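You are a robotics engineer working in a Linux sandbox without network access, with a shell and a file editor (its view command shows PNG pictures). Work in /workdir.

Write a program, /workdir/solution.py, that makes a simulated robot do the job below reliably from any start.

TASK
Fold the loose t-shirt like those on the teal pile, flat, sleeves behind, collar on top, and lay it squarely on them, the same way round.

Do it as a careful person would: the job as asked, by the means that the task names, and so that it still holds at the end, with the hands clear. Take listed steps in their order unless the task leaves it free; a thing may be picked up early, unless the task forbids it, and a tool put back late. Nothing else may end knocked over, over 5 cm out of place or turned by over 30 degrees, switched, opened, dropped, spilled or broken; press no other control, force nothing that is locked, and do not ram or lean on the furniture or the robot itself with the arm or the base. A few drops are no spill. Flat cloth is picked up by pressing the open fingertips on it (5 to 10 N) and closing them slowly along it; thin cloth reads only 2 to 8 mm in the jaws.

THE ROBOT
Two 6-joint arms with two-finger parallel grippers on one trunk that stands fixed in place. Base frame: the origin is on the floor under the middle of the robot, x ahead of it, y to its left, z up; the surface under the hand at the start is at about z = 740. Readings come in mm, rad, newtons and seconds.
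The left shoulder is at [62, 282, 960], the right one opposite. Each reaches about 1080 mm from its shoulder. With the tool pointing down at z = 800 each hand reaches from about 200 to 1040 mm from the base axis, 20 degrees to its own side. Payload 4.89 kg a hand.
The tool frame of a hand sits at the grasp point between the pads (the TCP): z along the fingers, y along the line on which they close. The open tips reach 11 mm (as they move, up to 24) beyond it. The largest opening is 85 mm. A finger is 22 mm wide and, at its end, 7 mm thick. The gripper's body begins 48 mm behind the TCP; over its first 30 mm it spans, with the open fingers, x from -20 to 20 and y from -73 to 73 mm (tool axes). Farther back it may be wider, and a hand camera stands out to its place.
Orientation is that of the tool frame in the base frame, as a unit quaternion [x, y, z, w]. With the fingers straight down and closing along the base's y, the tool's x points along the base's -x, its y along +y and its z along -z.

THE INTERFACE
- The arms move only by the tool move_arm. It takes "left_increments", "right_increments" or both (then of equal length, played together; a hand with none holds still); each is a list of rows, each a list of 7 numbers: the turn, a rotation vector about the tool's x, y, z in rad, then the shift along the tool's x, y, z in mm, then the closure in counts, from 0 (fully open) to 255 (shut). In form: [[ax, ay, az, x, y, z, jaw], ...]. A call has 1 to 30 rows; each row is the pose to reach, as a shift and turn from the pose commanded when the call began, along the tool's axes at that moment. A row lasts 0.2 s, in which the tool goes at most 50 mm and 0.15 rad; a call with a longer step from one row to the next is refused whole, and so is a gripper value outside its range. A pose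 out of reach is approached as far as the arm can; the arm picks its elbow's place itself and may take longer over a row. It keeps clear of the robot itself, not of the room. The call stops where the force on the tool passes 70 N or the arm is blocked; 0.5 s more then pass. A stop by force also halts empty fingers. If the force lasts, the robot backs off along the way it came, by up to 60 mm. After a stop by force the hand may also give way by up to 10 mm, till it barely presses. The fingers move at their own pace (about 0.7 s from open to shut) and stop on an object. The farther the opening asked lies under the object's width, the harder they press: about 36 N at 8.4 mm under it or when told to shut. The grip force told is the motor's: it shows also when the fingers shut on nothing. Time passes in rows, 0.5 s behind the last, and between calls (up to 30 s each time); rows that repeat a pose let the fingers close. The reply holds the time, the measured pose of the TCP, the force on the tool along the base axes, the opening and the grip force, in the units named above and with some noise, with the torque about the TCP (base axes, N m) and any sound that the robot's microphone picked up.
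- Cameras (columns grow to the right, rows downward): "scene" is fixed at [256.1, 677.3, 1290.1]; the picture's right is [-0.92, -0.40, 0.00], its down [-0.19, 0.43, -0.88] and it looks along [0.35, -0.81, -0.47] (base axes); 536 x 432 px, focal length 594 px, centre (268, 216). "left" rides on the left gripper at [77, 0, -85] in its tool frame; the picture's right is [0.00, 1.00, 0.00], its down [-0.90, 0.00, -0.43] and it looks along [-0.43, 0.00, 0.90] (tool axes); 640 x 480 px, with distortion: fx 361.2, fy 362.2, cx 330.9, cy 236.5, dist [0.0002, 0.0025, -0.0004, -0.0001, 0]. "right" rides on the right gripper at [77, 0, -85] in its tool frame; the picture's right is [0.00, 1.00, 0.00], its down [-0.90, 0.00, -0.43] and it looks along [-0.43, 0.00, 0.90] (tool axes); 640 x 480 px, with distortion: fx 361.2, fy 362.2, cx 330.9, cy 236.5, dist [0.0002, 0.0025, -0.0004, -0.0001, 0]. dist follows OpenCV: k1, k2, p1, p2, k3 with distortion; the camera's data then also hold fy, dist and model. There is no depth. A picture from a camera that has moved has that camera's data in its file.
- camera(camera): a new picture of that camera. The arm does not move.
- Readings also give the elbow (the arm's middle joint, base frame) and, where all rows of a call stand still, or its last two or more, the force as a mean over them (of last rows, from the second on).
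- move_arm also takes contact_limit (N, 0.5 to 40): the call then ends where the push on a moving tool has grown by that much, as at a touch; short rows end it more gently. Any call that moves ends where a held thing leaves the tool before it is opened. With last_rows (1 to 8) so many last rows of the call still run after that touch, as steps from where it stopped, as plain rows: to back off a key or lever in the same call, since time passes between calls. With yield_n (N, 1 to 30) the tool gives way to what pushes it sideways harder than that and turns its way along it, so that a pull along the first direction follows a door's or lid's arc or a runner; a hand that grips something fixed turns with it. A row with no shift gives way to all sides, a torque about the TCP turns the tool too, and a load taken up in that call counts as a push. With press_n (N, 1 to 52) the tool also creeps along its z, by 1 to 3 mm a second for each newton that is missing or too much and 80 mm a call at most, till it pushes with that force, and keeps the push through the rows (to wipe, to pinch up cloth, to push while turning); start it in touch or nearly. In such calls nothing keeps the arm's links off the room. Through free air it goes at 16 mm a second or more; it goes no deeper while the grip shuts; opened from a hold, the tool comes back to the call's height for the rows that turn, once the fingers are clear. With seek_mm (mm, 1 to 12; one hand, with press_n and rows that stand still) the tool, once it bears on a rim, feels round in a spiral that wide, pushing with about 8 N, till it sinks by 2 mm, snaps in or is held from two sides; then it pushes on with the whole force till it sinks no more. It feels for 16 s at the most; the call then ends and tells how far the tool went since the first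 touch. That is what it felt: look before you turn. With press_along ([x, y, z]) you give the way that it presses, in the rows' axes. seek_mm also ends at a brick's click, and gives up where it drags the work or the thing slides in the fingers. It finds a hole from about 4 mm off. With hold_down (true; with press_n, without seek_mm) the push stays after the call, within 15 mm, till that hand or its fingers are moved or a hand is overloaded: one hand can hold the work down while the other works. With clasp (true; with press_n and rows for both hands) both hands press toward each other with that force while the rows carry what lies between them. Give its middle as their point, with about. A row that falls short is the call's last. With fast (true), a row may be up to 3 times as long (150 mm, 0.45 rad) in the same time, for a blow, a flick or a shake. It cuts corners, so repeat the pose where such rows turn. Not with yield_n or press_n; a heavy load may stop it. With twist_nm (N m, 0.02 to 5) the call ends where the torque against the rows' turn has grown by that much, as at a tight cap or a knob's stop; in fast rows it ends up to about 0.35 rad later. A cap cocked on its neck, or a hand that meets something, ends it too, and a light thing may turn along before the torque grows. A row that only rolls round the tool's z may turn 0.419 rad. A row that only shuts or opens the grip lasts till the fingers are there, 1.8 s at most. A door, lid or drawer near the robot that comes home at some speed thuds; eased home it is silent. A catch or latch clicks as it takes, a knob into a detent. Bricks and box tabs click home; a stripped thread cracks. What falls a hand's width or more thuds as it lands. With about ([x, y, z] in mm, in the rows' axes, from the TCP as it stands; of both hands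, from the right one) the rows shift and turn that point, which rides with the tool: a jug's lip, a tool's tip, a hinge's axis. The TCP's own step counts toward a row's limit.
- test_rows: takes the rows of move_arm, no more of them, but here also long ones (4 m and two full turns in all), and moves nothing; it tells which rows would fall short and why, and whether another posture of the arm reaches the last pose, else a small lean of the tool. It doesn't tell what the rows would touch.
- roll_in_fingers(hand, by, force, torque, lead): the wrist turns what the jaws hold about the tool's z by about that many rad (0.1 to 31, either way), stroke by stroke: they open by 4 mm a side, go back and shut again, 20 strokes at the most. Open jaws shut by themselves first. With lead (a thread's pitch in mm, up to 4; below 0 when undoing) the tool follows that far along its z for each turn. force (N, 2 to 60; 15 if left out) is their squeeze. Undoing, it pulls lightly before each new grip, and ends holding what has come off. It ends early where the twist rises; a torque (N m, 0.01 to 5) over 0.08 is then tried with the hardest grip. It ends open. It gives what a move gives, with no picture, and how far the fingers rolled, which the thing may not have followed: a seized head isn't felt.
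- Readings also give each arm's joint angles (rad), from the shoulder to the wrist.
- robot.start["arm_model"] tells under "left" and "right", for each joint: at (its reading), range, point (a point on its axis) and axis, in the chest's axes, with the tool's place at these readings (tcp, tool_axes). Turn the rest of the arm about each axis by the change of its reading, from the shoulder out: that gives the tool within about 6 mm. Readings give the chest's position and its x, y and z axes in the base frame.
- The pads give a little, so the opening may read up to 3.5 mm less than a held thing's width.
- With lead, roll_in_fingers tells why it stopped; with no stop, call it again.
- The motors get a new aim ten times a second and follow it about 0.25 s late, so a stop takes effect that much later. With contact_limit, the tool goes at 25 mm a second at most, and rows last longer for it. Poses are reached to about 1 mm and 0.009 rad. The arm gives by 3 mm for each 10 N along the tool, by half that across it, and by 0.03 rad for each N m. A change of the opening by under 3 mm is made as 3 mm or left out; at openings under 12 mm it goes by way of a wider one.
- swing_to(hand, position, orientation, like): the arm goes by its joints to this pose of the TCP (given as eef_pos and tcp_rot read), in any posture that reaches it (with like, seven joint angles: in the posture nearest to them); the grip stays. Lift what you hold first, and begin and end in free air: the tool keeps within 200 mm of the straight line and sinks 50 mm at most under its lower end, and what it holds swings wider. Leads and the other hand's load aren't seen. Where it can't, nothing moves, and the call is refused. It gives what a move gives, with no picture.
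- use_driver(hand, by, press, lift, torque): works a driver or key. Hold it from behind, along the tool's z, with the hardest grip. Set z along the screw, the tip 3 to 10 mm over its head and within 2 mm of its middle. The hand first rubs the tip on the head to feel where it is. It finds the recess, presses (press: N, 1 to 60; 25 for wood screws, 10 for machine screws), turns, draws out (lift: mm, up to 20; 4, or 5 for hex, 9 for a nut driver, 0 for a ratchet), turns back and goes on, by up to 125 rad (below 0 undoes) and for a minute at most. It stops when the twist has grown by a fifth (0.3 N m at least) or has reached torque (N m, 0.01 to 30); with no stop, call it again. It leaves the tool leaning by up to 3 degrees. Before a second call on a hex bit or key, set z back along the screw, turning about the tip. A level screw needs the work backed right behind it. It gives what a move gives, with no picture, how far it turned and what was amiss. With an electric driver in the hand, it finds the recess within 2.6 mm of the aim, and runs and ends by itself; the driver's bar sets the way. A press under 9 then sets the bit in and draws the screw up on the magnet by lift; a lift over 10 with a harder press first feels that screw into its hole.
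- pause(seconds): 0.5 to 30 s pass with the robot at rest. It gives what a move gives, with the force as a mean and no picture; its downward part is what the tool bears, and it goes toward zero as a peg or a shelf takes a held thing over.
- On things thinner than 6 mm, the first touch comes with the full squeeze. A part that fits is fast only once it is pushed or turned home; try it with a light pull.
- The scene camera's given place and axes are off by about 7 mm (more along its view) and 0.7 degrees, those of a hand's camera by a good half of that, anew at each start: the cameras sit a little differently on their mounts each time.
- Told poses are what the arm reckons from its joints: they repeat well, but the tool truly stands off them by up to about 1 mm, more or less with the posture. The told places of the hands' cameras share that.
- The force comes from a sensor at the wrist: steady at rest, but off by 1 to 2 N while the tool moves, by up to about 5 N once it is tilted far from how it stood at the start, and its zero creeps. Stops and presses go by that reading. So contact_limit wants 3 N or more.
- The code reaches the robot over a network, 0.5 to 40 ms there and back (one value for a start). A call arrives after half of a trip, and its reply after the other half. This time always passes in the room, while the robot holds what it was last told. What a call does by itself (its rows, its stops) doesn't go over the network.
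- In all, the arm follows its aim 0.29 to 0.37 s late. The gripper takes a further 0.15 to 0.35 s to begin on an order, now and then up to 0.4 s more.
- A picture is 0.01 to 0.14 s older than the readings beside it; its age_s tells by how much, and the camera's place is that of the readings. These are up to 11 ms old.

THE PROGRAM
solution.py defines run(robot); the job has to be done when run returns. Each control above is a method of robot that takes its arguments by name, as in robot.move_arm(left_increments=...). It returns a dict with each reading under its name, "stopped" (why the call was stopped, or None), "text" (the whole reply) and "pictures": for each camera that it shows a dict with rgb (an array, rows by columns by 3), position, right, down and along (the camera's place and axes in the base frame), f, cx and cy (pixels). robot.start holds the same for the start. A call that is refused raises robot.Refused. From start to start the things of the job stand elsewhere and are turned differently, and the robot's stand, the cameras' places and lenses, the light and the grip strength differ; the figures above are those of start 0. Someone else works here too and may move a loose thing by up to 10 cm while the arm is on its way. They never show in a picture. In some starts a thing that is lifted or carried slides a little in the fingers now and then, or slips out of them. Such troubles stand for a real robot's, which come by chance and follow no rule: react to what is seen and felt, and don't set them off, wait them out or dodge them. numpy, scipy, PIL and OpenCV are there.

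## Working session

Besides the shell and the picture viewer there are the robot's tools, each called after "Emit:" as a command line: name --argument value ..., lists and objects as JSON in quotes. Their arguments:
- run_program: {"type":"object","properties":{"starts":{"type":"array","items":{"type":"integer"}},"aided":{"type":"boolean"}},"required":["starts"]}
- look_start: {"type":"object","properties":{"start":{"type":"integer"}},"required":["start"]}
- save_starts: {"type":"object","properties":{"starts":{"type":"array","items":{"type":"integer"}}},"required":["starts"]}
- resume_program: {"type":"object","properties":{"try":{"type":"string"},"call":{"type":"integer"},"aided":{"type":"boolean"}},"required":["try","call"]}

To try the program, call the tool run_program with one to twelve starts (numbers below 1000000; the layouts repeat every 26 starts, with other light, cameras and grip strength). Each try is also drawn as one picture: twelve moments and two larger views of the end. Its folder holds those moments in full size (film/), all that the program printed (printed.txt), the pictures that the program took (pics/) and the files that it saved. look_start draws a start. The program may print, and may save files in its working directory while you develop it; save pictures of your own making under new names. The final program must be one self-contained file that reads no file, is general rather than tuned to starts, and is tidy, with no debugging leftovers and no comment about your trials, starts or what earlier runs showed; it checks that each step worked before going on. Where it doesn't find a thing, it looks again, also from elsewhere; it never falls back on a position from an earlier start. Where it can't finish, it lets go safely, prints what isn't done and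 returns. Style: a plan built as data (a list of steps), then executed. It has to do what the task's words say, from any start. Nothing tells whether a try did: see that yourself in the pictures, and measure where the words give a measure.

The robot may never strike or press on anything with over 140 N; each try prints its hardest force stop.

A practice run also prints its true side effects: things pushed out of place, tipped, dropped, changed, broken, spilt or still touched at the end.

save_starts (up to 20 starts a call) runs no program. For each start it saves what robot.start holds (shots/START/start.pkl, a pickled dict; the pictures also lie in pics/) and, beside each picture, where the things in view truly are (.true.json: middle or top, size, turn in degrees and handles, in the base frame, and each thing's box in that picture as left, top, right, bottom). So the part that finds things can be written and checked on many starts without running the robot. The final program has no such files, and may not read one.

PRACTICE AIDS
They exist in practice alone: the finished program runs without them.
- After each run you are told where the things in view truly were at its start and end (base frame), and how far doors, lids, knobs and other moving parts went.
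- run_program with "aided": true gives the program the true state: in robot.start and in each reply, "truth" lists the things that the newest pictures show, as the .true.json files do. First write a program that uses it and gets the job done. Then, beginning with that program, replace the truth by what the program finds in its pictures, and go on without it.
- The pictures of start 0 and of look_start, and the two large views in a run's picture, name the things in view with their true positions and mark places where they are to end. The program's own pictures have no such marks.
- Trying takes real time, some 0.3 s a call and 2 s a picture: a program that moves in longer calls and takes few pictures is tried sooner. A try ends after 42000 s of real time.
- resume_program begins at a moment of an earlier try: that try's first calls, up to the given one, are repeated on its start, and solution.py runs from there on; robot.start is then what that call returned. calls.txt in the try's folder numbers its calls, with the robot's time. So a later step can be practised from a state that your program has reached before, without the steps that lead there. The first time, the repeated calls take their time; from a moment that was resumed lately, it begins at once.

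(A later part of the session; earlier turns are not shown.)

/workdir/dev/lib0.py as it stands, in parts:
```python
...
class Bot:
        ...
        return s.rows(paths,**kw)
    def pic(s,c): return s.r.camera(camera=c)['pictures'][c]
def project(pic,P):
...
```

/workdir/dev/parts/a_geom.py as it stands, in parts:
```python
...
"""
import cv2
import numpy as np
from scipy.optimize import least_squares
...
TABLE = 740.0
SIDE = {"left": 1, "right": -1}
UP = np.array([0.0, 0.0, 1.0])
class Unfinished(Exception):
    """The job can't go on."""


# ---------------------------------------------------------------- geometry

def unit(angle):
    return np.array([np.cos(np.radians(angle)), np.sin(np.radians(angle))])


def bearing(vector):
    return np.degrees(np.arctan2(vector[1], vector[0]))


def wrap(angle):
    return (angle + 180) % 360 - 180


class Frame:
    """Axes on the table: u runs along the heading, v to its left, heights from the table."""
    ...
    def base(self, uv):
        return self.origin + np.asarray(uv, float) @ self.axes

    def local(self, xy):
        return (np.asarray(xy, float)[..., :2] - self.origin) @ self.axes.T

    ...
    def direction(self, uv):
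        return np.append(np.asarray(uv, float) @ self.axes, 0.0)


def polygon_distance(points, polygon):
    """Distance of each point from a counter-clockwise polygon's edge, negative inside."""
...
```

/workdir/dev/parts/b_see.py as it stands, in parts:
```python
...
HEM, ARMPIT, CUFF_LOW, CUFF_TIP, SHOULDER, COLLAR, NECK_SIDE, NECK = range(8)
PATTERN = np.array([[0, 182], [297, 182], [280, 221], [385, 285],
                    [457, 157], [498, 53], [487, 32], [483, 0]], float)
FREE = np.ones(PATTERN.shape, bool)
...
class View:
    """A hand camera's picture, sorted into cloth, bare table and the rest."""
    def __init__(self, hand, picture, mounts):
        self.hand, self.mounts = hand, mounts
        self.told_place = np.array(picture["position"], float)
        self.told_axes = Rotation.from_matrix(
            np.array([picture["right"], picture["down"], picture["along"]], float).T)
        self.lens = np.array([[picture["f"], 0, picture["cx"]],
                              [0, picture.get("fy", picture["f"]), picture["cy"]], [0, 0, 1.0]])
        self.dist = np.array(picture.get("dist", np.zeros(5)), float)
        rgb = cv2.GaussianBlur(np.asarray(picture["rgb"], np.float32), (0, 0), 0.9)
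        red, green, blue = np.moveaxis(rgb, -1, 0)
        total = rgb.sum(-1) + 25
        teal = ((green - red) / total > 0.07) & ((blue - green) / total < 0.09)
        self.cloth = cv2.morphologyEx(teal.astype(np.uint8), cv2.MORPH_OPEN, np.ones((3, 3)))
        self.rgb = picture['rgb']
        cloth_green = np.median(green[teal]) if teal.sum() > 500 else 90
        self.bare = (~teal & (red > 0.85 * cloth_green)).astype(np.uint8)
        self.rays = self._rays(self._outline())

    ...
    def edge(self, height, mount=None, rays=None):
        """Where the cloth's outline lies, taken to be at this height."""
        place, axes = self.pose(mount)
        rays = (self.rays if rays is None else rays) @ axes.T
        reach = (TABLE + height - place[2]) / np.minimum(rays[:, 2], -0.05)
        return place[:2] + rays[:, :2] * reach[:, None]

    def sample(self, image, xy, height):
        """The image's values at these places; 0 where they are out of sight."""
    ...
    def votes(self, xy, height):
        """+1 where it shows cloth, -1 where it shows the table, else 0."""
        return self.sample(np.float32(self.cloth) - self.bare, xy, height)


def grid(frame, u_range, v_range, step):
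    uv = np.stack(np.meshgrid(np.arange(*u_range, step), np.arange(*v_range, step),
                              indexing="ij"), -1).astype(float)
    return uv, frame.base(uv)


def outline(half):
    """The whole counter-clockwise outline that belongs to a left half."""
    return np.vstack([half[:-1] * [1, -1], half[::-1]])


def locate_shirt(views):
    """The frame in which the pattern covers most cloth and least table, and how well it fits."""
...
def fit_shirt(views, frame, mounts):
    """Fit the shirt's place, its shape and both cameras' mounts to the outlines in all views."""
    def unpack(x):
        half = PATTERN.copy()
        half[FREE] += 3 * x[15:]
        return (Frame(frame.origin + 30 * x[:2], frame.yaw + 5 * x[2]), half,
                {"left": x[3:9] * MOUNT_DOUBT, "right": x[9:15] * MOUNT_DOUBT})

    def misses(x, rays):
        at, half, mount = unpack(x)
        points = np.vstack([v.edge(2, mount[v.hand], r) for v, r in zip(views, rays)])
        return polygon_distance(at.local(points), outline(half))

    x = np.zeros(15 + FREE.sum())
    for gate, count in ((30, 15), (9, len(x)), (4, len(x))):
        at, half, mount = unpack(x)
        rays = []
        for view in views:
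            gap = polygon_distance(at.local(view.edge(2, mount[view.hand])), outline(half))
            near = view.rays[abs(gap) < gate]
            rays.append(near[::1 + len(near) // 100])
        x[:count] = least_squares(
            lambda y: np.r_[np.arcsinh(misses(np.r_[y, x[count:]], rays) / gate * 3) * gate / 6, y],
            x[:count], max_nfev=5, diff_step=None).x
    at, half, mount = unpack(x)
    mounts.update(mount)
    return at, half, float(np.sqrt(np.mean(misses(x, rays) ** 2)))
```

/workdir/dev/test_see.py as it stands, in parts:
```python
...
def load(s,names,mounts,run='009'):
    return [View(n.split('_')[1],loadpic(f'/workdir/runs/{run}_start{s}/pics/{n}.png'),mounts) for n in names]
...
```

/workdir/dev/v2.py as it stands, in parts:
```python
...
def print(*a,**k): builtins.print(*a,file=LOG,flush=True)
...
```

View /workdir/dev/t.png

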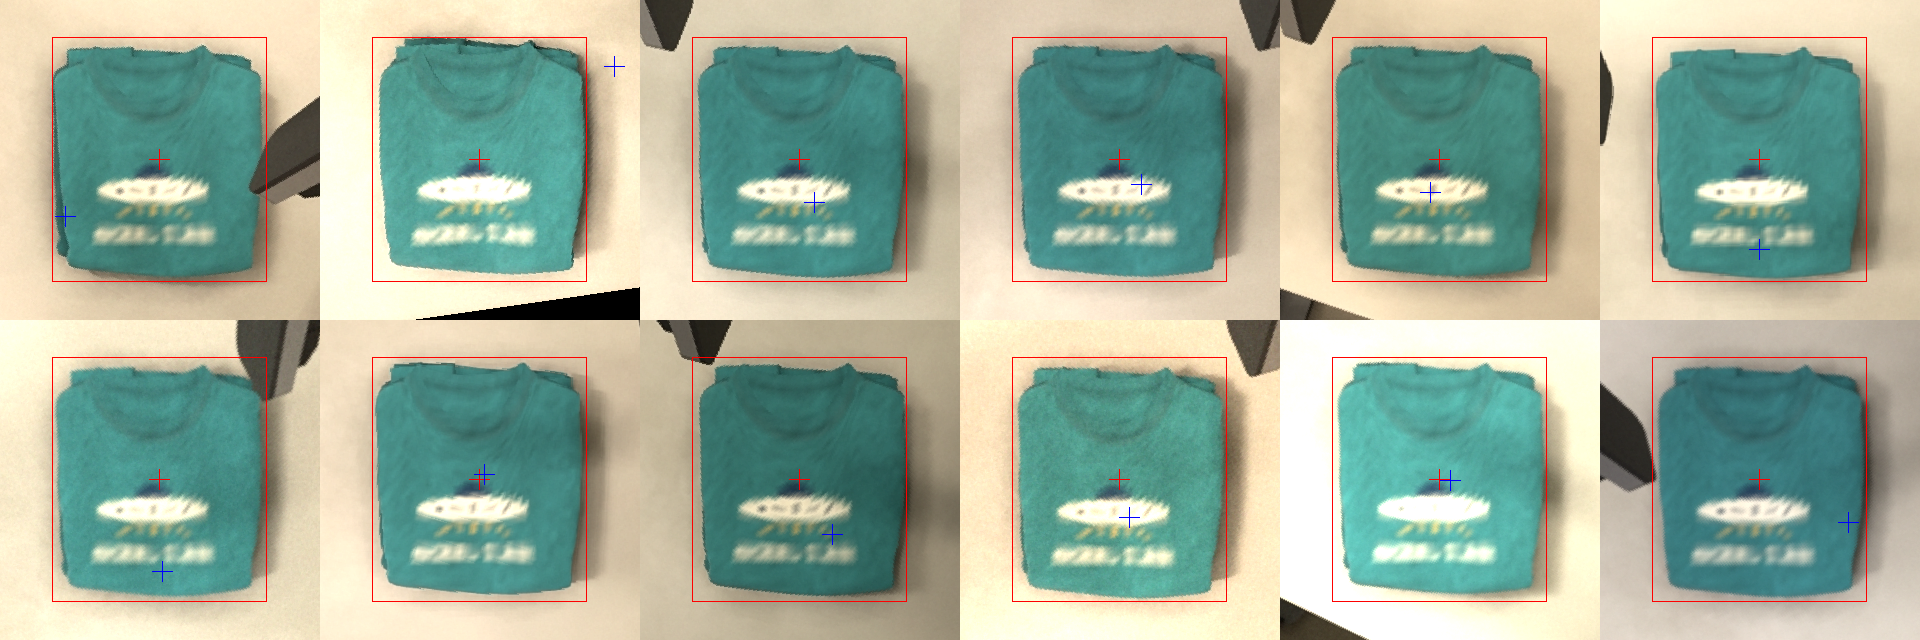

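```bash
cd /workdir && cat > dev/ov3.py <<'EOF'
exec(open('/workdir/dev/test_see.py').read().split("if __name__")[0])
import os
np.set_printoptions(precision=0,suppress=True,linewidth=200); ims=[]
for s in range(12,24):
    mounts={h:np.zeros(6) for h in SIDE}
    views=load(s,'000_left 000_right 002_left 003_right 006_left 007_right'.split(),mounts)
    at,half,rms=fit_shirt(views,locate_shirt(views)[0],mounts)
    L=[f[:-4] for f in sorted(os.listdir(f'runs/009_start{s}/pics')) if f.endswith('left.png')]
    out=[]
    for n in(L[4],L[6]):
        v=load(s,[n],mounts)[0]; uv,xy=grid(at,(-30,530),(-200,200),1.); m=v.votes(xy,5)>0
        row=lambda u,f:f(uv[u+30][m[u+30]][:,1])
        out+= [np.array([row(u,max) for u in(20,130,240,350,450)])]
    out+=[np.array([row(u,min) for u in(20,130,240,350,450)])]
    top=uv[m]; tl=top[(top[:,1]>20)]; tr=top[top[:,1]<-20]
    print(s,*out,'hem',uv[:,200][m[:,200]][0,0],'tips',tl[tl[:,0].argmax()],tr[tr[:,0].argmax()])
    uv,xy=grid(at,(-30,530),(-130,130),1.); ims.append(np.clip(v.sample(v.rgb,xy,8)[::-1,::-1,::-1]*1.4,0,255).astype(np.uint8))
cv2.imwrite('dev/t.png',np.hstack(ims[:7]))
EOF
python3 dev/ov3.py
```

```text
12 [101. 101.  97.  98.  96.] [101.  99.  93.  91.  87.] [-99. -98. -99. -99. -99.] hem 2.0 tips [492.  53.] [489. -62.]
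13 [102. 103. 101. 100.  99.] [102. 103. 101.  98.  94.] [-100.  -98.  -98.  -97. -100.] hem 0.0 tips [494.  56.] [488. -59.]
14 [101. 104. 104. 101.  98.] [100. 103. 102.  98.  91.] [-100. -100.  -99.  -99.  -98.] hem 1.0 tips [498.  54.] [496. -58.]
15 [102. 102. 100.  98.  92.] [97. 98. 97. 94. 88.] [-96. -97. -98. -97. -91.] hem 1.0 tips [497.  54.] [495. -58.]
16 [98. 98. 95. 95. 95.] [98. 95. 90. 88. 84.] [ -99. -100.  -99.  -99. -100.] hem 2.0 tips [494.  49.] [491. -63.]
17 [96. 96. 97. 97. 94.] [95. 95. 95. 95. 89.] [ -99. -100.  -99.  -98.  -99.] hem 1.0 tips [493.  53.] [489. -60.]
18 [ 97. 100. 102. 102. 101.] [96. 98. 98. 99. 96.] [-96. -97. -97. -94. -93.] hem 3.0 tips [495.  59.] [495. -53.]
19 [96. 99. 97. 96. 94.] [92. 95. 93. 92. 90.] [-98. -95. -93. -91. -89.] hem 1.0 tips [494.  59.] [494. -55.]
20 [100.  99.  99.  96.  91.] [101.  98.  96.  93.  87.] [ -98. -101. -100.  -98.  -97.] hem 3.0 tips [498.  57.] [495. -57.]
21 [96. 95. 95. 94. 92.] [91. 90. 90. 88. 86.] [ -98. -100. -101.  -98.  -94.] hem 2.0 tips [495.  54.] [495. -58.]
22 [96. 96. 97. 97. 96.] [96. 94. 94. 94. 91.] [-94. -96. -96. -96. -95.] hem 0.0 tips [493.  56.] [491. -57.]
23 [94. 95. 96. 97. 94.] [90. 91. 93. 93. 92.] [-97. -96. -92. -89. -87.] hem 3.0 tips [497.  58.] [496. -54.]
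```

View /workdir/dev/t.png

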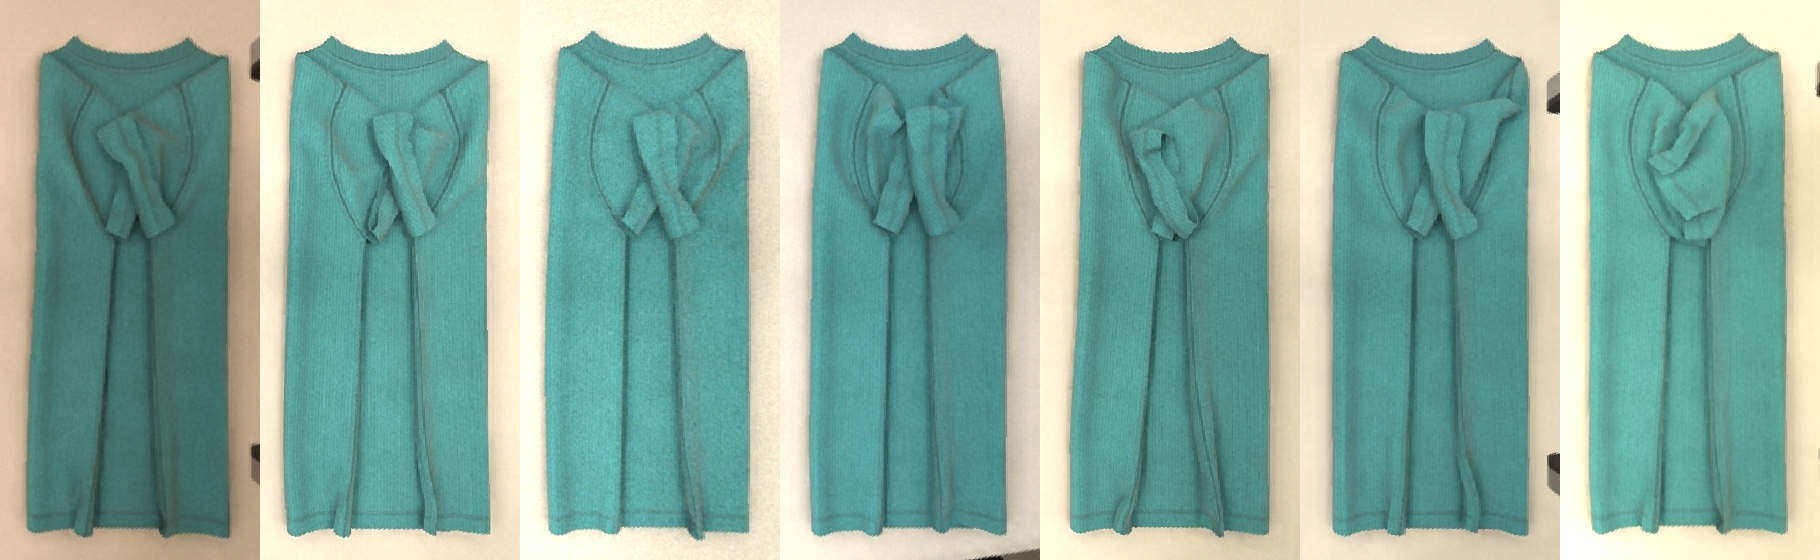

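```bash
cd /workdir && python3 - <<'EOF'
p='dev/parts/a_geom.py'; s=open(p).read()
s=s.replace("import cv2\n","from collections import namedtuple\n\nimport cv2\n")
open(p,'w').write(s)
p='dev/parts/b_see.py'; s=open(p).read()
s=s.replace("        self.rgb = picture['rgb']\n","        self.red = red\n")
s=s.replace("""[[0, 182], [297, 182], [280, 221], [385, 285],
                    [457, 157], [498, 53], [487, 32], [483, 0]]""","""[[0, 182], [295, 182], [280, 220], [384, 285],
                    [456, 160], [498, 52], [488, 32], [484, 0]]""")
s=s.replace(", max_nfev=5, diff_step=None).x",", max_nfev=5).x")
s+='''
def refit(views, polygon, frame):
    """The frame moved so that the polygon, given in it, lies on the outlines seen."""
    points = np.vstack([view.edge(2) for view in views])
    x = np.zeros(3)

    def moved(y):
        return Frame(frame.origin + 10 * y[:2], frame.yaw + 2 * y[2])

    for gate in (40, 12, 4):
        near = points[abs(polygon_distance(moved(x).local(points), polygon)) < gate]
        x = least_squares(lambda y: np.r_[np.arcsinh(
            polygon_distance(moved(y).local(near), polygon) / gate * 3) * gate / 6, y / 3],
            x, max_nfev=6).x
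    return moved(x)


class Patch:
    """The piece of cloth that the views show round a place, as a map in a frame."""

    def __init__(self, views, frame, centre, height, radius=340, leave_out=None):
        self.frame, self.step = frame, 1.5
        self.uv, xy = grid(frame, (centre[0] - radius, centre[0] + radius),
                           (centre[1] - radius, centre[1] + radius), self.step)
        votes = np.array([view.votes(xy, height) for view in views])
        mask = (votes > 0).any(0) & ~(votes < 0).any(0)
        if leave_out is not None:
            mask &= ~leave_out(xy)
        mask = cv2.morphologyEx(mask.astype(np.uint8), cv2.MORPH_OPEN, np.ones((3, 3)))
        contours, _ = cv2.findContours(mask, cv2.RETR_EXTERNAL, cv2.CHAIN_APPROX_NONE)
        if not contours:
            raise NotSeen
        contour = max(contours, key=cv2.contourArea)
        self.mask = cv2.fillPoly(np.zeros_like(mask), [contour], 1) > 0
        self.points = self.uv[self.mask]
        self.area = len(self.points) * self.step ** 2
        self.bright = self.uv[self.mask & (votes < 0).any(0)]
        corners = cv2.approxPolyDP(contour, 1.0, True)[:, 0]
        self.polygon = xy[corners[:, 1], corners[:, 0]]

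    def span(self, frame, axis, at, width=4.0):
        """Lowest and highest coordinate along an axis, where the other coordinate is `at`."""
        points = frame.local(self.frame.base(self.points))
        line = points[abs(points[:, 1 - axis] - at) < width / 2, axis]
        if not len(line):
            raise NotSeen
        return np.array([line.min() - self.step / 2, line.max() + self.step / 2])

    def squared(self, near_yaw):
        """The frame in its middle and along its sides, its length and its width."""
        xy = self.frame.base(self.points)
        yaw = cv2.minAreaRect(np.float32(self.polygon))[2]
        frame = Frame(xy.mean(0), near_yaw + (yaw - near_yaw + 45) % 90 - 45)
        length, width = np.ptp(frame.local(xy), axis=0)
        stations = np.linspace(-0.36, 0.36, 9) * length
        sides = np.array([self.span(frame, 1, u) for u in stations])
        slope, offset = np.polyfit(stations, sides.mean(1), 1)
        frame = Frame(frame.base((0, offset)), frame.yaw + np.degrees(np.arctan(slope)))
        ends = np.array([self.span(frame, 0, v) for v in np.linspace(-0.35, 0.35, 15) * width])
        low, high = np.percentile(ends[:, 0], 25), np.percentile(ends[:, 1], 75)
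        return (Frame(frame.base(((low + high) / 2, 0)), frame.yaw), high - low,
                float(np.median(np.ptp(sides, axis=1))))


def has_moved(views, polygon, height):
    """Whether the outlines seen close by have left the polygon, given in the base frame."""
    points = np.vstack([view.edge(height) for view in views])
    near = [np.linalg.norm(points - view.told_place[:2], axis=1) < 170 for view in views]
    gaps = abs(polygon_distance(points[np.any(near, 0)], polygon))
    gaps = gaps[gaps < 120]
    return len(gaps) < 8 or np.mean(gaps > 12) > 0.35


def top_height(views, frame):
    """The height at which two views of a pile's top agree best."""
    _, xy = grid(frame, (-90, 90), (-75, 75), 1.5)
    heights = np.arange(5, 160, 2.0)
    scores = [np.corrcoef(*(view.sample(view.red, xy, h).ravel() for view in views))[0, 1]
              for h in heights]
    return float(heights[np.nanargmax(scores)])

'''
open(p,'w').write(s)
p='dev/parts/a_geom.py'; s=open(p).read()
s=s.replace('''    """The job can't go on."""
''','''    """The job can't go on."""


class NotSeen(Exception):
    """The pictures don't show what was looked for."""
''')
open(p,'w').write(s)
EOF
cat > dev/parts/c_move.py <<'EOF'

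# ---------------------------------------------------------------- moving

Pose = namedtuple("Pose", "place turn opening")
DOWN = Rotation.from_quat([0, 1, 0, 0])
OPEN, ROW_SHIFT, ROW_TURN = 85.0, 48.0, 0.147
WRIST_MIDDLE = {"left": -60, "right": 60}      # heading round which a wrist has room to turn


def downward(yaw, lean=(0, 0, 0)):
    """Fingers down and closing across the heading, then leant by a rotation vector."""
    return (Rotation.from_rotvec(np.radians(lean))
            * Rotation.from_rotvec(np.radians(yaw) * UP) * DOWN)


def heading(hand, turn):
    middle = WRIST_MIDDLE[hand]
    return middle + wrap(bearing(turn.apply([0, 1, 0])) - 90 - middle)


def tips_at(place, turn, opening):
    """The pose that puts the middle between the fingertips at this place."""
    beyond = 24 - 13 * (opening / OPEN) ** 2
    return Pose(place - turn.apply([0, 0, beyond]), turn, opening)


def raised(pose, by):
    return pose._replace(place=pose.place + by * UP)


def between(start, end, share):
    turn = start.turn * Rotation.from_rotvec(share * (start.turn.inv() * end.turn).as_rotvec())
    return Pose(start.place + share * (end.place - start.place), turn,
                start.opening + share * (end.opening - start.opening))


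class Arms:
    """Both arms, moved through poses given in the base frame."""

    def __init__(self, robot):
        self.robot, self.reading, self.aim = robot, robot.start, {}
        for hand in SIDE:
            self.aim[hand] = Pose(self.place(hand), Rotation.from_quat(
                self.reading[hand + "_tcp_rot"]), min(self.opening(hand), OPEN))

    def place(self, hand):
        return np.array(self.reading[hand + "_eef_pos"], float)

    def opening(self, hand):
        return self.reading[hand + "_gripper_width"]

    def push(self, hand):
        return self.reading[hand + "_contact_force"][2]

    def _rows(self, paths):
        arguments = {}
        for hand, path in paths.items():
            back, last, rows = self.aim[hand].turn.inv(), np.zeros(3), []
            for pose in path:
                turn = (back * pose.turn).as_rotvec()
                other_way = turn * (1 - 2 * np.pi / max(np.linalg.norm(turn), 1e-6))
                last = min(turn, other_way, key=lambda t: np.linalg.norm(t - last))
                shift = back.apply(pose.place - self.aim[hand].place)
                rows.append(np.r_[last, shift, 255 * (1 - pose.opening / OPEN)].tolist())
            arguments[hand + "_increments"] = rows
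        return arguments

    def can_follow(self, paths):
        try:
            return "short" not in self.robot.test_rows(**self._rows(paths))["text"]
        except self.robot.Refused:
            return False

    def follow(self, paths, press=None):
        """Run the rows; tell whether the hands got to their ends."""
        options = {"press_n": press} if press else {}
        for first in range(0, len(next(iter(paths.values()))), 30):
            part = {hand: path[first:first + 30] for hand, path in paths.items()}
            self.reading = self.robot.move_arm(**self._rows(part), **options)
            arrived = not self.reading["stopped"]
            for hand, path in part.items():
                place, turn = self.place(hand), Rotation.from_quat(self.reading[hand + "_tcp_rot"])
                miss = (place - path[-1].place)[:2 if press else 3]
                if np.linalg.norm(miss) < 7 and (turn.inv() * path[-1].turn).magnitude() < 0.04:
                    turn = path[-1].turn
                else:
                    arrived = False
                give = 0.3 * max(self.push(hand), 0) if press else 0
                self.aim[hand] = Pose(place - give * UP, turn, path[-1].opening)
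            if not arrived:
                return False
        return True

    def glide(self, goals, step=ROW_SHIFT):
        """Straight through each hand's list of poses, the hands in step."""
        paths = {hand: [self.aim[hand]] for hand in goals}
        for poses in zip(*goals.values()):
            legs = [(paths[hand][-1], pose) for hand, pose in zip(goals, poses)]
            count = int(np.ceil(max(max(np.linalg.norm(b.place - a.place) / step,
                                        (a.turn.inv() * b.turn).magnitude() / ROW_TURN, 0.5)
                                    for a, b in legs)))
            for hand, (a, b) in zip(goals, legs):
                paths[hand] += [between(a, b, i / count) for i in range(1, count + 1)]
        return self.follow({hand: path[1:] for hand, path in paths.items()})

    def way_to(self, hand, goal):
        """Poses that lead to the goal, turning the way that the wrist has room for."""
        start = self.aim[hand]
        yaw = (heading(hand, start.turn) + heading(hand, goal.turn)) / 2
        middle = (start.place + goal.place) / 2
        return [Pose(middle, downward(yaw), goal.opening), goal]

    def travel(self, goals):
        return self.glide({hand: self.way_to(hand, goal) for hand, goal in goals.items()})

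    def let_go(self, hands, rise=90):
        self.glide({hand: [self.aim[hand]._replace(opening=45)] for hand in hands})
        self.glide({hand: [raised(self.aim[hand], 25), raised(self.aim[hand], rise)._replace(
            opening=OPEN)] for hand in hands}, step=25)

EOF
cat > dev/parts/d_job.py <<'EOF'

# ---------------------------------------------------------------- the job

# A pinch across an edge: the edge's point and outward direction, the jaws' opening, how far
# inside the edge the outer finger lands, and the hand's heading; all in the cloth's frame.
Pinch = namedtuple("Pinch", "edge outward opening inset yaw")
Pile = namedtuple("Pile", "frame length width height polygon")

CUFF_JAWS, HEM_JAWS, SHOULDER_JAWS, CREASE_JAWS = (22, 5), (26, 6), (32, 18), (44, 6)
SHOULDER_IN = 16
CUFF_SLACK, HEM_SLACK = 28, 14       # cloth that the bend and the pinch take up
HALF_LEAN, HALF_SWEEP, SIDE_LEAN, SIDE_SWEEP = 30, 0, 30, 0
DRAG_HEIGHT, CLIMB_HEIGHT, PILE_DRAG, TRAIL = 25, 45, 22, 130
HOLDS = 1.2                          # jaws that read less than this are empty
TRIES = 4


def held_point(pinch):
    """Where the shut fingers stand: the inner one stays, the outer one gathers the cloth."""
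    return np.array(pinch.edge) - unit(pinch.outward) * (pinch.inset + pinch.opening - 2)


class Job:
    def __init__(self, robot):
        self.robot, self.arms = robot, Arms(robot)
        self.mounts = {hand: np.zeros(6) for hand in SIDE}
        self.frame = self.half = self.pile = self.patch = None

    # ---- looking

    def views(self, hands=SIDE):
        return [View(hand, self.robot.camera(camera=hand)["pictures"][hand], self.mounts)
                for hand in hands]

    def look_from(self, poses, hands=None):
        self.arms.travel(poses)
        return self.views(hands or poses)

    def on_pile(self, xy):
        return (abs(self.pile.frame.local(xy)) < np.array(
            [self.pile.length, self.pile.width]) / 2 + 25).all(-1)

    def look_at_shirt(self, u, height):
        """Both hands look down on the shirt from its sides."""
        for lift, spread in ((330, 140), (400, 170)):
            views = self.look_from({hand: Pose(self.frame(u, side * spread, lift), downward(
                self.frame.yaw - 90 * side), OPEN) for hand, side in SIDE.items()})
            try:
                self.patch = Patch(views, self.frame, (u, 0), height, leave_out=self.on_pile)
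                return views
            except NotSeen:
                continue
        raise NotSeen

    def find_shirt(self):
        """Find the flat shirt, and with it how the hand cameras sit on their mounts."""
        views = [View(hand, self.robot.start["pictures"][hand], self.mounts) for hand in SIDE]
        for x, y, z in ((520, 0, 1150), (640, 100, 1180), (440, -100, 1180)):
            views += self.look_from({hand: Pose(np.array([x, y + 240.0 * side, z]), downward(
                -90 * side), OPEN) for hand, side in SIDE.items()})
            frame, score = locate_shirt(views)
            if score < 0.85:
                continue
            views += self.look_from({hand: Pose(frame(230, 160 * side, 230), downward(
                frame.yaw - 30 * side), OPEN) for hand, side in SIDE.items()})
            self.frame, self.half, error = fit_shirt(views, frame, self.mounts)
            if error < 2.5:
                return
            views = []
        raise Unfinished("no flat t-shirt was found")

    def find_pile(self):
        """Find the pile's middle, size and height, and where its collars point."""
        shirt = np.float32(self.frame.base(outline(self.half)))
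        centre = None if self.pile is None else self.pile.frame.origin

        def on_shirt(xy):
            gaps = polygon_distance(xy[::8, ::8].reshape(-1, 2), shirt)
            near = np.uint8(gaps < 15).reshape(xy[::8, ::8].shape[:2])
            return cv2.resize(near, xy.shape[1::-1], interpolation=cv2.INTER_NEAREST) > 0

        def from_above(xy, back=0):
            pose = Pose(np.append(xy + [30 - back, 0], TABLE + 360),
                        downward(0, (0, 22 - back / 7, 0)), OPEN)
            return self.look_from({"right": pose})

        for search in ((480, -430), (480, -560), (620, -430)):
            try:
                spot = np.array(search, float) if centre is None else centre
                first = from_above(spot)
                patch = Patch(first, Frame(spot, 0), (0, 0), 30, leave_out=on_shirt)
                frame = patch.squared(0)[0]
                second = from_above(frame.origin, -90 if frame.origin[0] < spot[0] else 90)
                height = top_height(first + second, frame)
                patch = Patch(first + second, frame, (0, 0), height - 10, 200, on_shirt)
                # The chest print lies on the half away from the collar.
                print_at = frame.base(patch.bright.mean(0))
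                frame, length, width = patch.squared(bearing(frame.origin - print_at))
            except NotSeen:
                length = width = 0
            if 150 < width < length < 330:
                self.pile = Pile(frame, length, width, height, patch.polygon)
                return
            centre = None
        raise Unfinished("the teal pile was not found")

    # ---- pinching and folding

    def pinch_poses(self, frame, pinch, thickness):
        turn, held = downward(frame.yaw + pinch.yaw), held_point(pinch)
        start = held + unit(pinch.outward) * (pinch.opening / 2 - 2)
        return tips_at(frame(*start, thickness + 2), turn, pinch.opening), frame(*held)

    def pinch(self, frame, pinches, thickness, polygon, press=6):
        """Press the open tips on the cloth and shut them; False if the cloth has moved away."""
        arms = self.arms
        poses = {hand: self.pinch_poses(frame, p, thickness) for hand, p in pinches.items()}
        if not arms.travel({hand: raised(pose, 60) for hand, (pose, _) in poses.items()}):
            raise Unfinished("the hands can't get to the cloth")
        if has_moved(self.views(pinches), polygon, thickness / 2):
            return False
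        arms.glide({hand: [pose] for hand, (pose, _) in poses.items()}, step=32)
        for _ in range(3):
            arms.follow({hand: [arms.aim[hand]] * 3 for hand in poses}, press)
            if all(arms.push(hand) > press / 2 for hand in poses):
                break
        shut = {hand: Pose(np.append(held[:2], arms.aim[hand].place[2]), pose.turn, 0)
                for hand, (pose, held) in poses.items()}
        arms.follow({hand: [between(arms.aim[hand], shut[hand], min(i / 5, 1))
                            for i in range(1, 7)] for hand in poses}, press)
        return True

    def holding(self, hands):
        return all(self.arms.opening(hand) > HOLDS for hand in hands)

    def fold_paths(self, frame, pinch, goal, twist, toward, lean, end_height, sweep, pull, rows):
        """The arc that turns a pinched flap over, and the way out of the cloth."""
        ahead = frame.direction(toward)
        axis = np.cross(UP, ahead) * lean
        start = frame(*held_point(pinch)) - pull * ahead
        end = frame(*goal) - pull * ahead
        arc = [tips_at(start + (pull * (1 - i / 3)) * ahead + 4 * i * UP,
                       downward(frame.yaw + pinch.yaw), 0) for i in (1, 2, 3) if pull]
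        low = 12 if pull else 2
        for k in np.arange(1, rows + 1) / rows:
            place = start + (end - start) * (1 - np.cos(np.pi * k)) / 2
            rise = 0.36 * np.linalg.norm(end - start) * np.sin(np.pi * k)
            arc.append(tips_at(place + (rise + low + (end_height - low) * k) * UP,
                               downward(frame.yaw + pinch.yaw + twist * k, axis * k), 0))
        last = arc[-1]._replace(opening=34)
        if sweep:
            out = sweep * ahead + (8 + 17 * np.sin(np.radians(lean))) * UP
        else:
            out = last.turn.apply([0, 0, -40]) + 10 * UP
        clear = last._replace(place=last.place + out)
        return arc, [clear, raised(clear, 70)._replace(opening=OPEN)]

    def fold(self, frame, choices, thickness, polygon):
        """Fold by the first choice in reach; False if it has to be planned anew."""
        arms = self.arms
        for pinches, paths in choices:
            trial = {}
            for hand, (arc, out) in paths.items():
                pose = self.pinch_poses(frame, pinches[hand], thickness)[0]
                trial[hand] = [p._replace(opening=30) for p in
                               arms.way_to(hand, raised(pose, 60)) + [pose] + arc[::-3][::-1] + out]
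            if arms.can_follow(trial):
                break
        else:
            raise Unfinished("a fold is out of reach")
        if not self.pinch(frame, pinches, thickness, polygon):
            return False
        taken = {hand: arms.aim[hand] for hand in paths}
        arms.glide({hand: arc[:3] for hand, (arc, _) in paths.items()})
        if not self.holding(paths):
            arms.glide({hand: [raised(pose, 8)] for hand, pose in taken.items()}, step=20)
            arms.let_go(paths)
            return False
        self.carry({hand: arc[3:] for hand, (arc, _) in paths.items()})
        arms.glide({hand: [arms.aim[hand]._replace(opening=out[0].opening)]
                    for hand, (_, out) in paths.items()})
        arms.glide({hand: out for hand, (_, out) in paths.items()}, step=25)
        return True

    def carry(self, paths):
        """Go through the poses; after a stop, go on from the nearest of them."""
        for _ in range(3):
            if self.arms.glide(paths):
                return
            done = min(np.argmin([np.linalg.norm(p.place - self.arms.place(hand)) for p in path])
                       for hand, path in paths.items())
            paths = {hand: path[min(done + 1, len(path) - 1):] for hand, path in paths.items()}

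    def side_choices(self, side, extra):
        """Ways to fold one side in, the best first."""
        half, line = self.half, self.pile.width / 2 + 2
        cuff = (half[CUFF_LOW] + half[CUFF_TIP]) / 2
        outward = bearing(half[CUFF_TIP] - half[CUFF_LOW]) + 90
        at_cuff = Pinch(cuff * [1, side], side * outward, CUFF_JAWS[0] + 2 * extra,
                        CUFF_JAWS[1] + extra, side * (outward - 90))
        at_hem = Pinch((22, side * half[HEM, 1]), side * 90, HEM_JAWS[0] + 2 * extra,
                       HEM_JAWS[1] + extra, 180)
        own, other = ("left", "right")[::side]
        for lean in SIDE_LEAN * np.array([1, 0.7, 0.4, 0]):
            for hands in ((own, other), (other, own)):
                paths = {}
                for hand, pinch, slack in zip(hands, (at_cuff, at_hem), (CUFF_SLACK, HEM_SLACK)):
                    u, v = held_point(pinch)
                    paths[hand] = self.fold_paths(
                        self.frame, pinch, (u, side * (2 * line + slack) - v),
                        1.6 * (side * 90 - pinch.outward), (0, -side), lean,
                        20 if side > 0 else 24, SIDE_SWEEP, 0, 12)
                yield dict(zip(hands, (at_cuff, at_hem))), paths

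    def fold_side(self, side):
        """Fold a side with its sleeve onto the back, to the pile's width."""
        polygon = outline(self.half)
        for attempt in range(TRIES):
            seen = self.frame.base(polygon) if self.patch is None else self.patch.polygon
            folded = self.fold(self.frame, self.side_choices(side, 2 * attempt), 3, seen)
            views = self.look_at_shirt(245, 5)
            self.frame = refit(views, polygon, self.frame)
            if folded:
                return
        raise Unfinished("a side is not folded in")

    def half_choices(self, extra):
        """Ways to fold the collar end onto the hem, the best first."""
        frame, length, _ = self.patch.squared(self.frame.yaw)
        hem = self.patch.span(frame, 0, 0)[0]
        collar = frame.local(self.patch.polygon)[:, 0].max()
        sides = self.patch.span(frame, 1, collar - 55)
        pinches = {}
        for hand, side in SIDE.items():
            v = sides[(side + 1) // 2] - side * SHOULDER_IN
            pinches[hand] = Pinch((self.patch.span(frame, 0, v)[1], v), 0,
                                  SHOULDER_JAWS[0] + 2 * extra, SHOULDER_JAWS[1] + extra, -90 * side)
        self.frame = frame
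        for share, pull in ((1, 0), (1, 45), (1, 90), (0.6, 90), (0.6, 45), (0, 0)):
            paths = {}
            for hand, pinch in pinches.items():
                u, v = held_point(pinch)
                paths[hand] = self.fold_paths(frame, pinch, (hem + collar - u + 2, v), 0, (-1, 0),
                                              share * HALF_LEAN, 28, HALF_SWEEP, pull, 18)
            yield pinches, paths

    def fold_half(self):
        """Fold the collar end onto the hem, which turns the chest up."""
        for attempt in range(TRIES):
            choices = list(self.half_choices(2 * attempt))
            if self.fold(self.frame, choices, 8, self.patch.polygon):
                return
            self.look_at_shirt(0, 5)
        raise Unfinished("the shirt is not folded in half")

    # ---- stacking

    def drag_path(self, packet, start, end_u, lean):
        """The low way round to the pile's far side and along its top, the crease leading."""
        pile, top = self.pile.frame, self.pile.height
        far = self.pile.length / 2
        entry, ahead, back = pile.base((far + 20, 0)), packet.axes[0], pile.axes[0]
        k = np.linspace(0, 1, 60)[:, None]
        curve = ((1 - k) ** 3 * start + 3 * k * (1 - k) ** 2 * (start + 150 * ahead)
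                 + 3 * k * k * (1 - k) * (entry + 260 * back + 40 * unit(pile.yaw - 90))
                 + k ** 3 * entry)
        track = np.vstack([curve, pile.base([(u, 0) for u in np.linspace(far + 10, end_u, 25)])])
        run = np.r_[0, np.cumsum(np.linalg.norm(np.diff(track, axis=0), axis=1))]
        axle, yaws = start - TRAIL * ahead, []
        for point in track:
            yaws.append(bearing(point - axle))
            axle = point - TRAIL * unit(yaws[-1])
        yaws = np.degrees(np.unwrap(np.radians(yaws)))
        to_go = run[-1] - run
        yaws += wrap(pile.yaw + 180 - yaws[-1]) * np.interp(to_go, (0, 100, 450), (1, 1, 0))
        on_top = far - end_u
        heights = np.interp(to_go, (0, on_top - 90, on_top - 20, on_top + 50, on_top + 150), (
            top + PILE_DRAG, top + PILE_DRAG, top + CLIMB_HEIGHT, top + CLIMB_HEIGHT, DRAG_HEIGHT))
        leans = np.interp(to_go, (0, 200), (lean, 0))
        path = []
        for s in np.linspace(0, run[-1], int(run[-1] / 27) + 1)[1:]:
            x, y, yaw, height, tilt = (np.interp(s, run, values)
                                       for values in (*track.T, yaws, heights, leans))
            path.append(tips_at(np.array([x, y, TABLE + height]),
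                                downward(yaw + 90, tilt * pile.direction((0, 1))), 0))
        return path

    def stack(self):
        """Draw the packet by its crease onto the pile."""
        arms = self.arms
        self.look_at_shirt(-90, 12)
        packet, length, _ = self.patch.squared(self.frame.yaw)
        pinch = Pinch((self.patch.span(packet, 0, 0)[1], 0), 0, *CREASE_JAWS, 90)
        arms.travel({"left": Pose(np.array([450.0, 430, 1000]), downward(-90), OPEN)})
        self.pinch(packet, {"right": pinch}, 12, self.patch.polygon, 7)
        held = held_point(pinch)
        end_u = -(held[0] + 0)
        for lean in (0, 8, 15, 22, 30):
            path = self.drag_path(packet, packet.base(held), end_u, lean)
            last = path[-1]._replace(opening=40)
            clear = last._replace(place=last.place + self.pile.frame.direction((-10, 0)) + 14 * UP)
            out = [clear, raised(clear, 70)._replace(opening=OPEN)]
            if arms.can_follow({"right": path[::-2][::-1] + [p._replace(opening=0) for p in out]}):
                break
        self.carry({"right": path})
        arms.glide({"right": [last]})
        arms.glide({"right": out}, step=25)

    def inspect(self):
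        pile = self.pile.frame
        self.arms.glide({"right": [Pose(pile(0, 0, 200), downward(pile.yaw - 90), OPEN)]})
        self.look_from({"right": Pose(pile(30, 0, 330), downward(
            pile.yaw, 22 * pile.direction((0, 1))), OPEN)})


PLAN = [
    ("find the shirt", Job.find_shirt, ()),
    ("find the pile", Job.find_pile, ()),
    ("fold the left side in", Job.fold_side, (1,)),
    ("fold the right side in", Job.fold_side, (-1,)),
    ("fold the collar end onto the hem", Job.fold_half, ()),
    ("lay the shirt on the pile", Job.stack, ()),
    ("check the pile", Job.inspect, ()),
]


def run(robot):
    job = Job(robot)
    for number, (_, step, arguments) in enumerate(PLAN):
        try:
            step(job, *arguments)
        except (Unfinished, NotSeen, robot.Refused) as trouble:
            job.arms.let_go(SIDE)
            print(f"Stopped: {trouble}. Not done: " + "; ".join(s[0] for s in PLAN[number:]))
            return
EOF
```

```text
(no output)
```

```bash
cd /workdir && cat dev/kin.py | head -70; python3 -c "
import pickle;d=pickle.load(open('shots/3/start.pkl','rb'));print(d.keys())"
```

```text
import pickle,json,numpy as np
from scipy.spatial.transform import Rotation as Rot
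ST=pickle.load(open('/workdir/shots/0/start.pkl','rb'))
J=[0,1,3,4,5,6]
def rotm(a,t):
    K=np.array([[0,-a[2],a[1]],[a[2],0,-a[0]],[-a[1],a[0],0]]); return np.eye(3)+np.sin(t)*K+(1-np.cos(t))*K@K
class Arm:
    def __init__(s,h):
        m=ST['arm_model'][h]; s.at=np.array(m['at'])[J]; s.rng=np.array(m['range'])[J]
        s.pt=np.array(m['point'])[J]+[0,0,960]; s.ax=np.array(m['axis'])[J]; s.ax/=np.linalg.norm(s.ax,axis=1)[:,None]
        s.tcp=np.array(m['tcp'])+[0,0,960]; s.R0=Rot.from_matrix(np.array(m['tool_axes']).T).as_matrix()
    def fk(s,q):
        R=np.eye(3); t=np.zeros(3); P=[];A=[]
        for i in range(6):
            P.append(R@s.pt[i]+t); A.append(R@s.ax[i]); M=rotm(A[-1],q[i]-s.at[i]); R=M@R; t=M@(t-P[-1])+P[-1]
        return R@s.tcp+t,R@s.R0,np.array(P),np.array(A)
    def ik(s,p,R,q=None):
        q=(s.at if q is None else q).copy(); R=R.as_matrix()
        for it in range(80):
            x,M,P,A=s.fk(q); e=np.r_[p-x,200*Rot.from_matrix(R@M.T).as_rotvec()]
            if np.linalg.norm(e)<.3: break
            Jm=np.vstack([np.cross(A,x-P).T,200*A.T]); d=np.linalg.solve(Jm.T@Jm+200*np.eye(6),Jm.T@e)
            q=np.clip(q+d*min(1,.3/np.abs(d).max()),s.rng[:,0],s.rng[:,1])
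        return q,np.linalg.norm(e)
    def caps(s,q):
        x,M,P,A=s.fk(q); sh=P[1]; el=P[2]; off=sh-P[0]; z=M[:,2]
        return {'base':(P[0]-[0,0,160],P[0]+[0,0,20],65),'sh':(P[0],sh,62),'upper':(sh,el+off,58),'elbow':(el,el+off,60),'fore':(el,P[3],45),'w1':(P[3],P[4],45),'w2':(P[4],P[5],45),'w3':(P[5]-30*z,x-70*z,45),'cam':(x+M@[77,-15,-95],x+M@[77,15,-95],25),'fing':(x-60*z,x+10*z,20)}
ARM={h:Arm(h) for h in('left','right')}
def segd(a,b,c,d):
    t=np.linspace(0,1,25)[:,None]; P=a+t*(b-a); u=np.clip((P-c)@(d-c)/max((d-c)@(d-c),1e-9),0,1)[:,None]
    return np.linalg.norm(P-c-u*(d-c),axis=1).min()
def gap(ql,qr):
    A=ARM['left'].caps(ql);B=ARM['right'].caps(qr)
    return min((round(segd(a[0],a[1],b[0],b[1])-a[2]-b[2]),k,l) for k,a in A.items() for l,b in B.items())
def selfgap(h,q):
    A=ARM[h].caps(q)
    return min((round(segd(*A[k][:2],*A[l][:2])-A[k][2]-A[l][2]),k,l) for k in('base','sh','upper') for l in('w1','w2','w3','cam','fing'))
def layout(s):
    return json.load(open(f'/workdir/shots/{s}/pics/000_scene.true.json'))['things']
dict_keys(['stopped', 'text', 'time_s', 'left_eef_pos', 'left_tcp_rot', 'left_contact_force', 'left_moment', 'left_gripper_width', 'left_finger_force', 'left_joint angles', 'left_elbow', 'right_eef_pos', 'right_tcp_rot', 'right_contact_force', 'right_moment', 'right_gripper_width', 'right_finger_force', 'right_joint angles', 'right_elbow', 'chest position', 'chest axes', 'pictures', 'arm_model'])
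```

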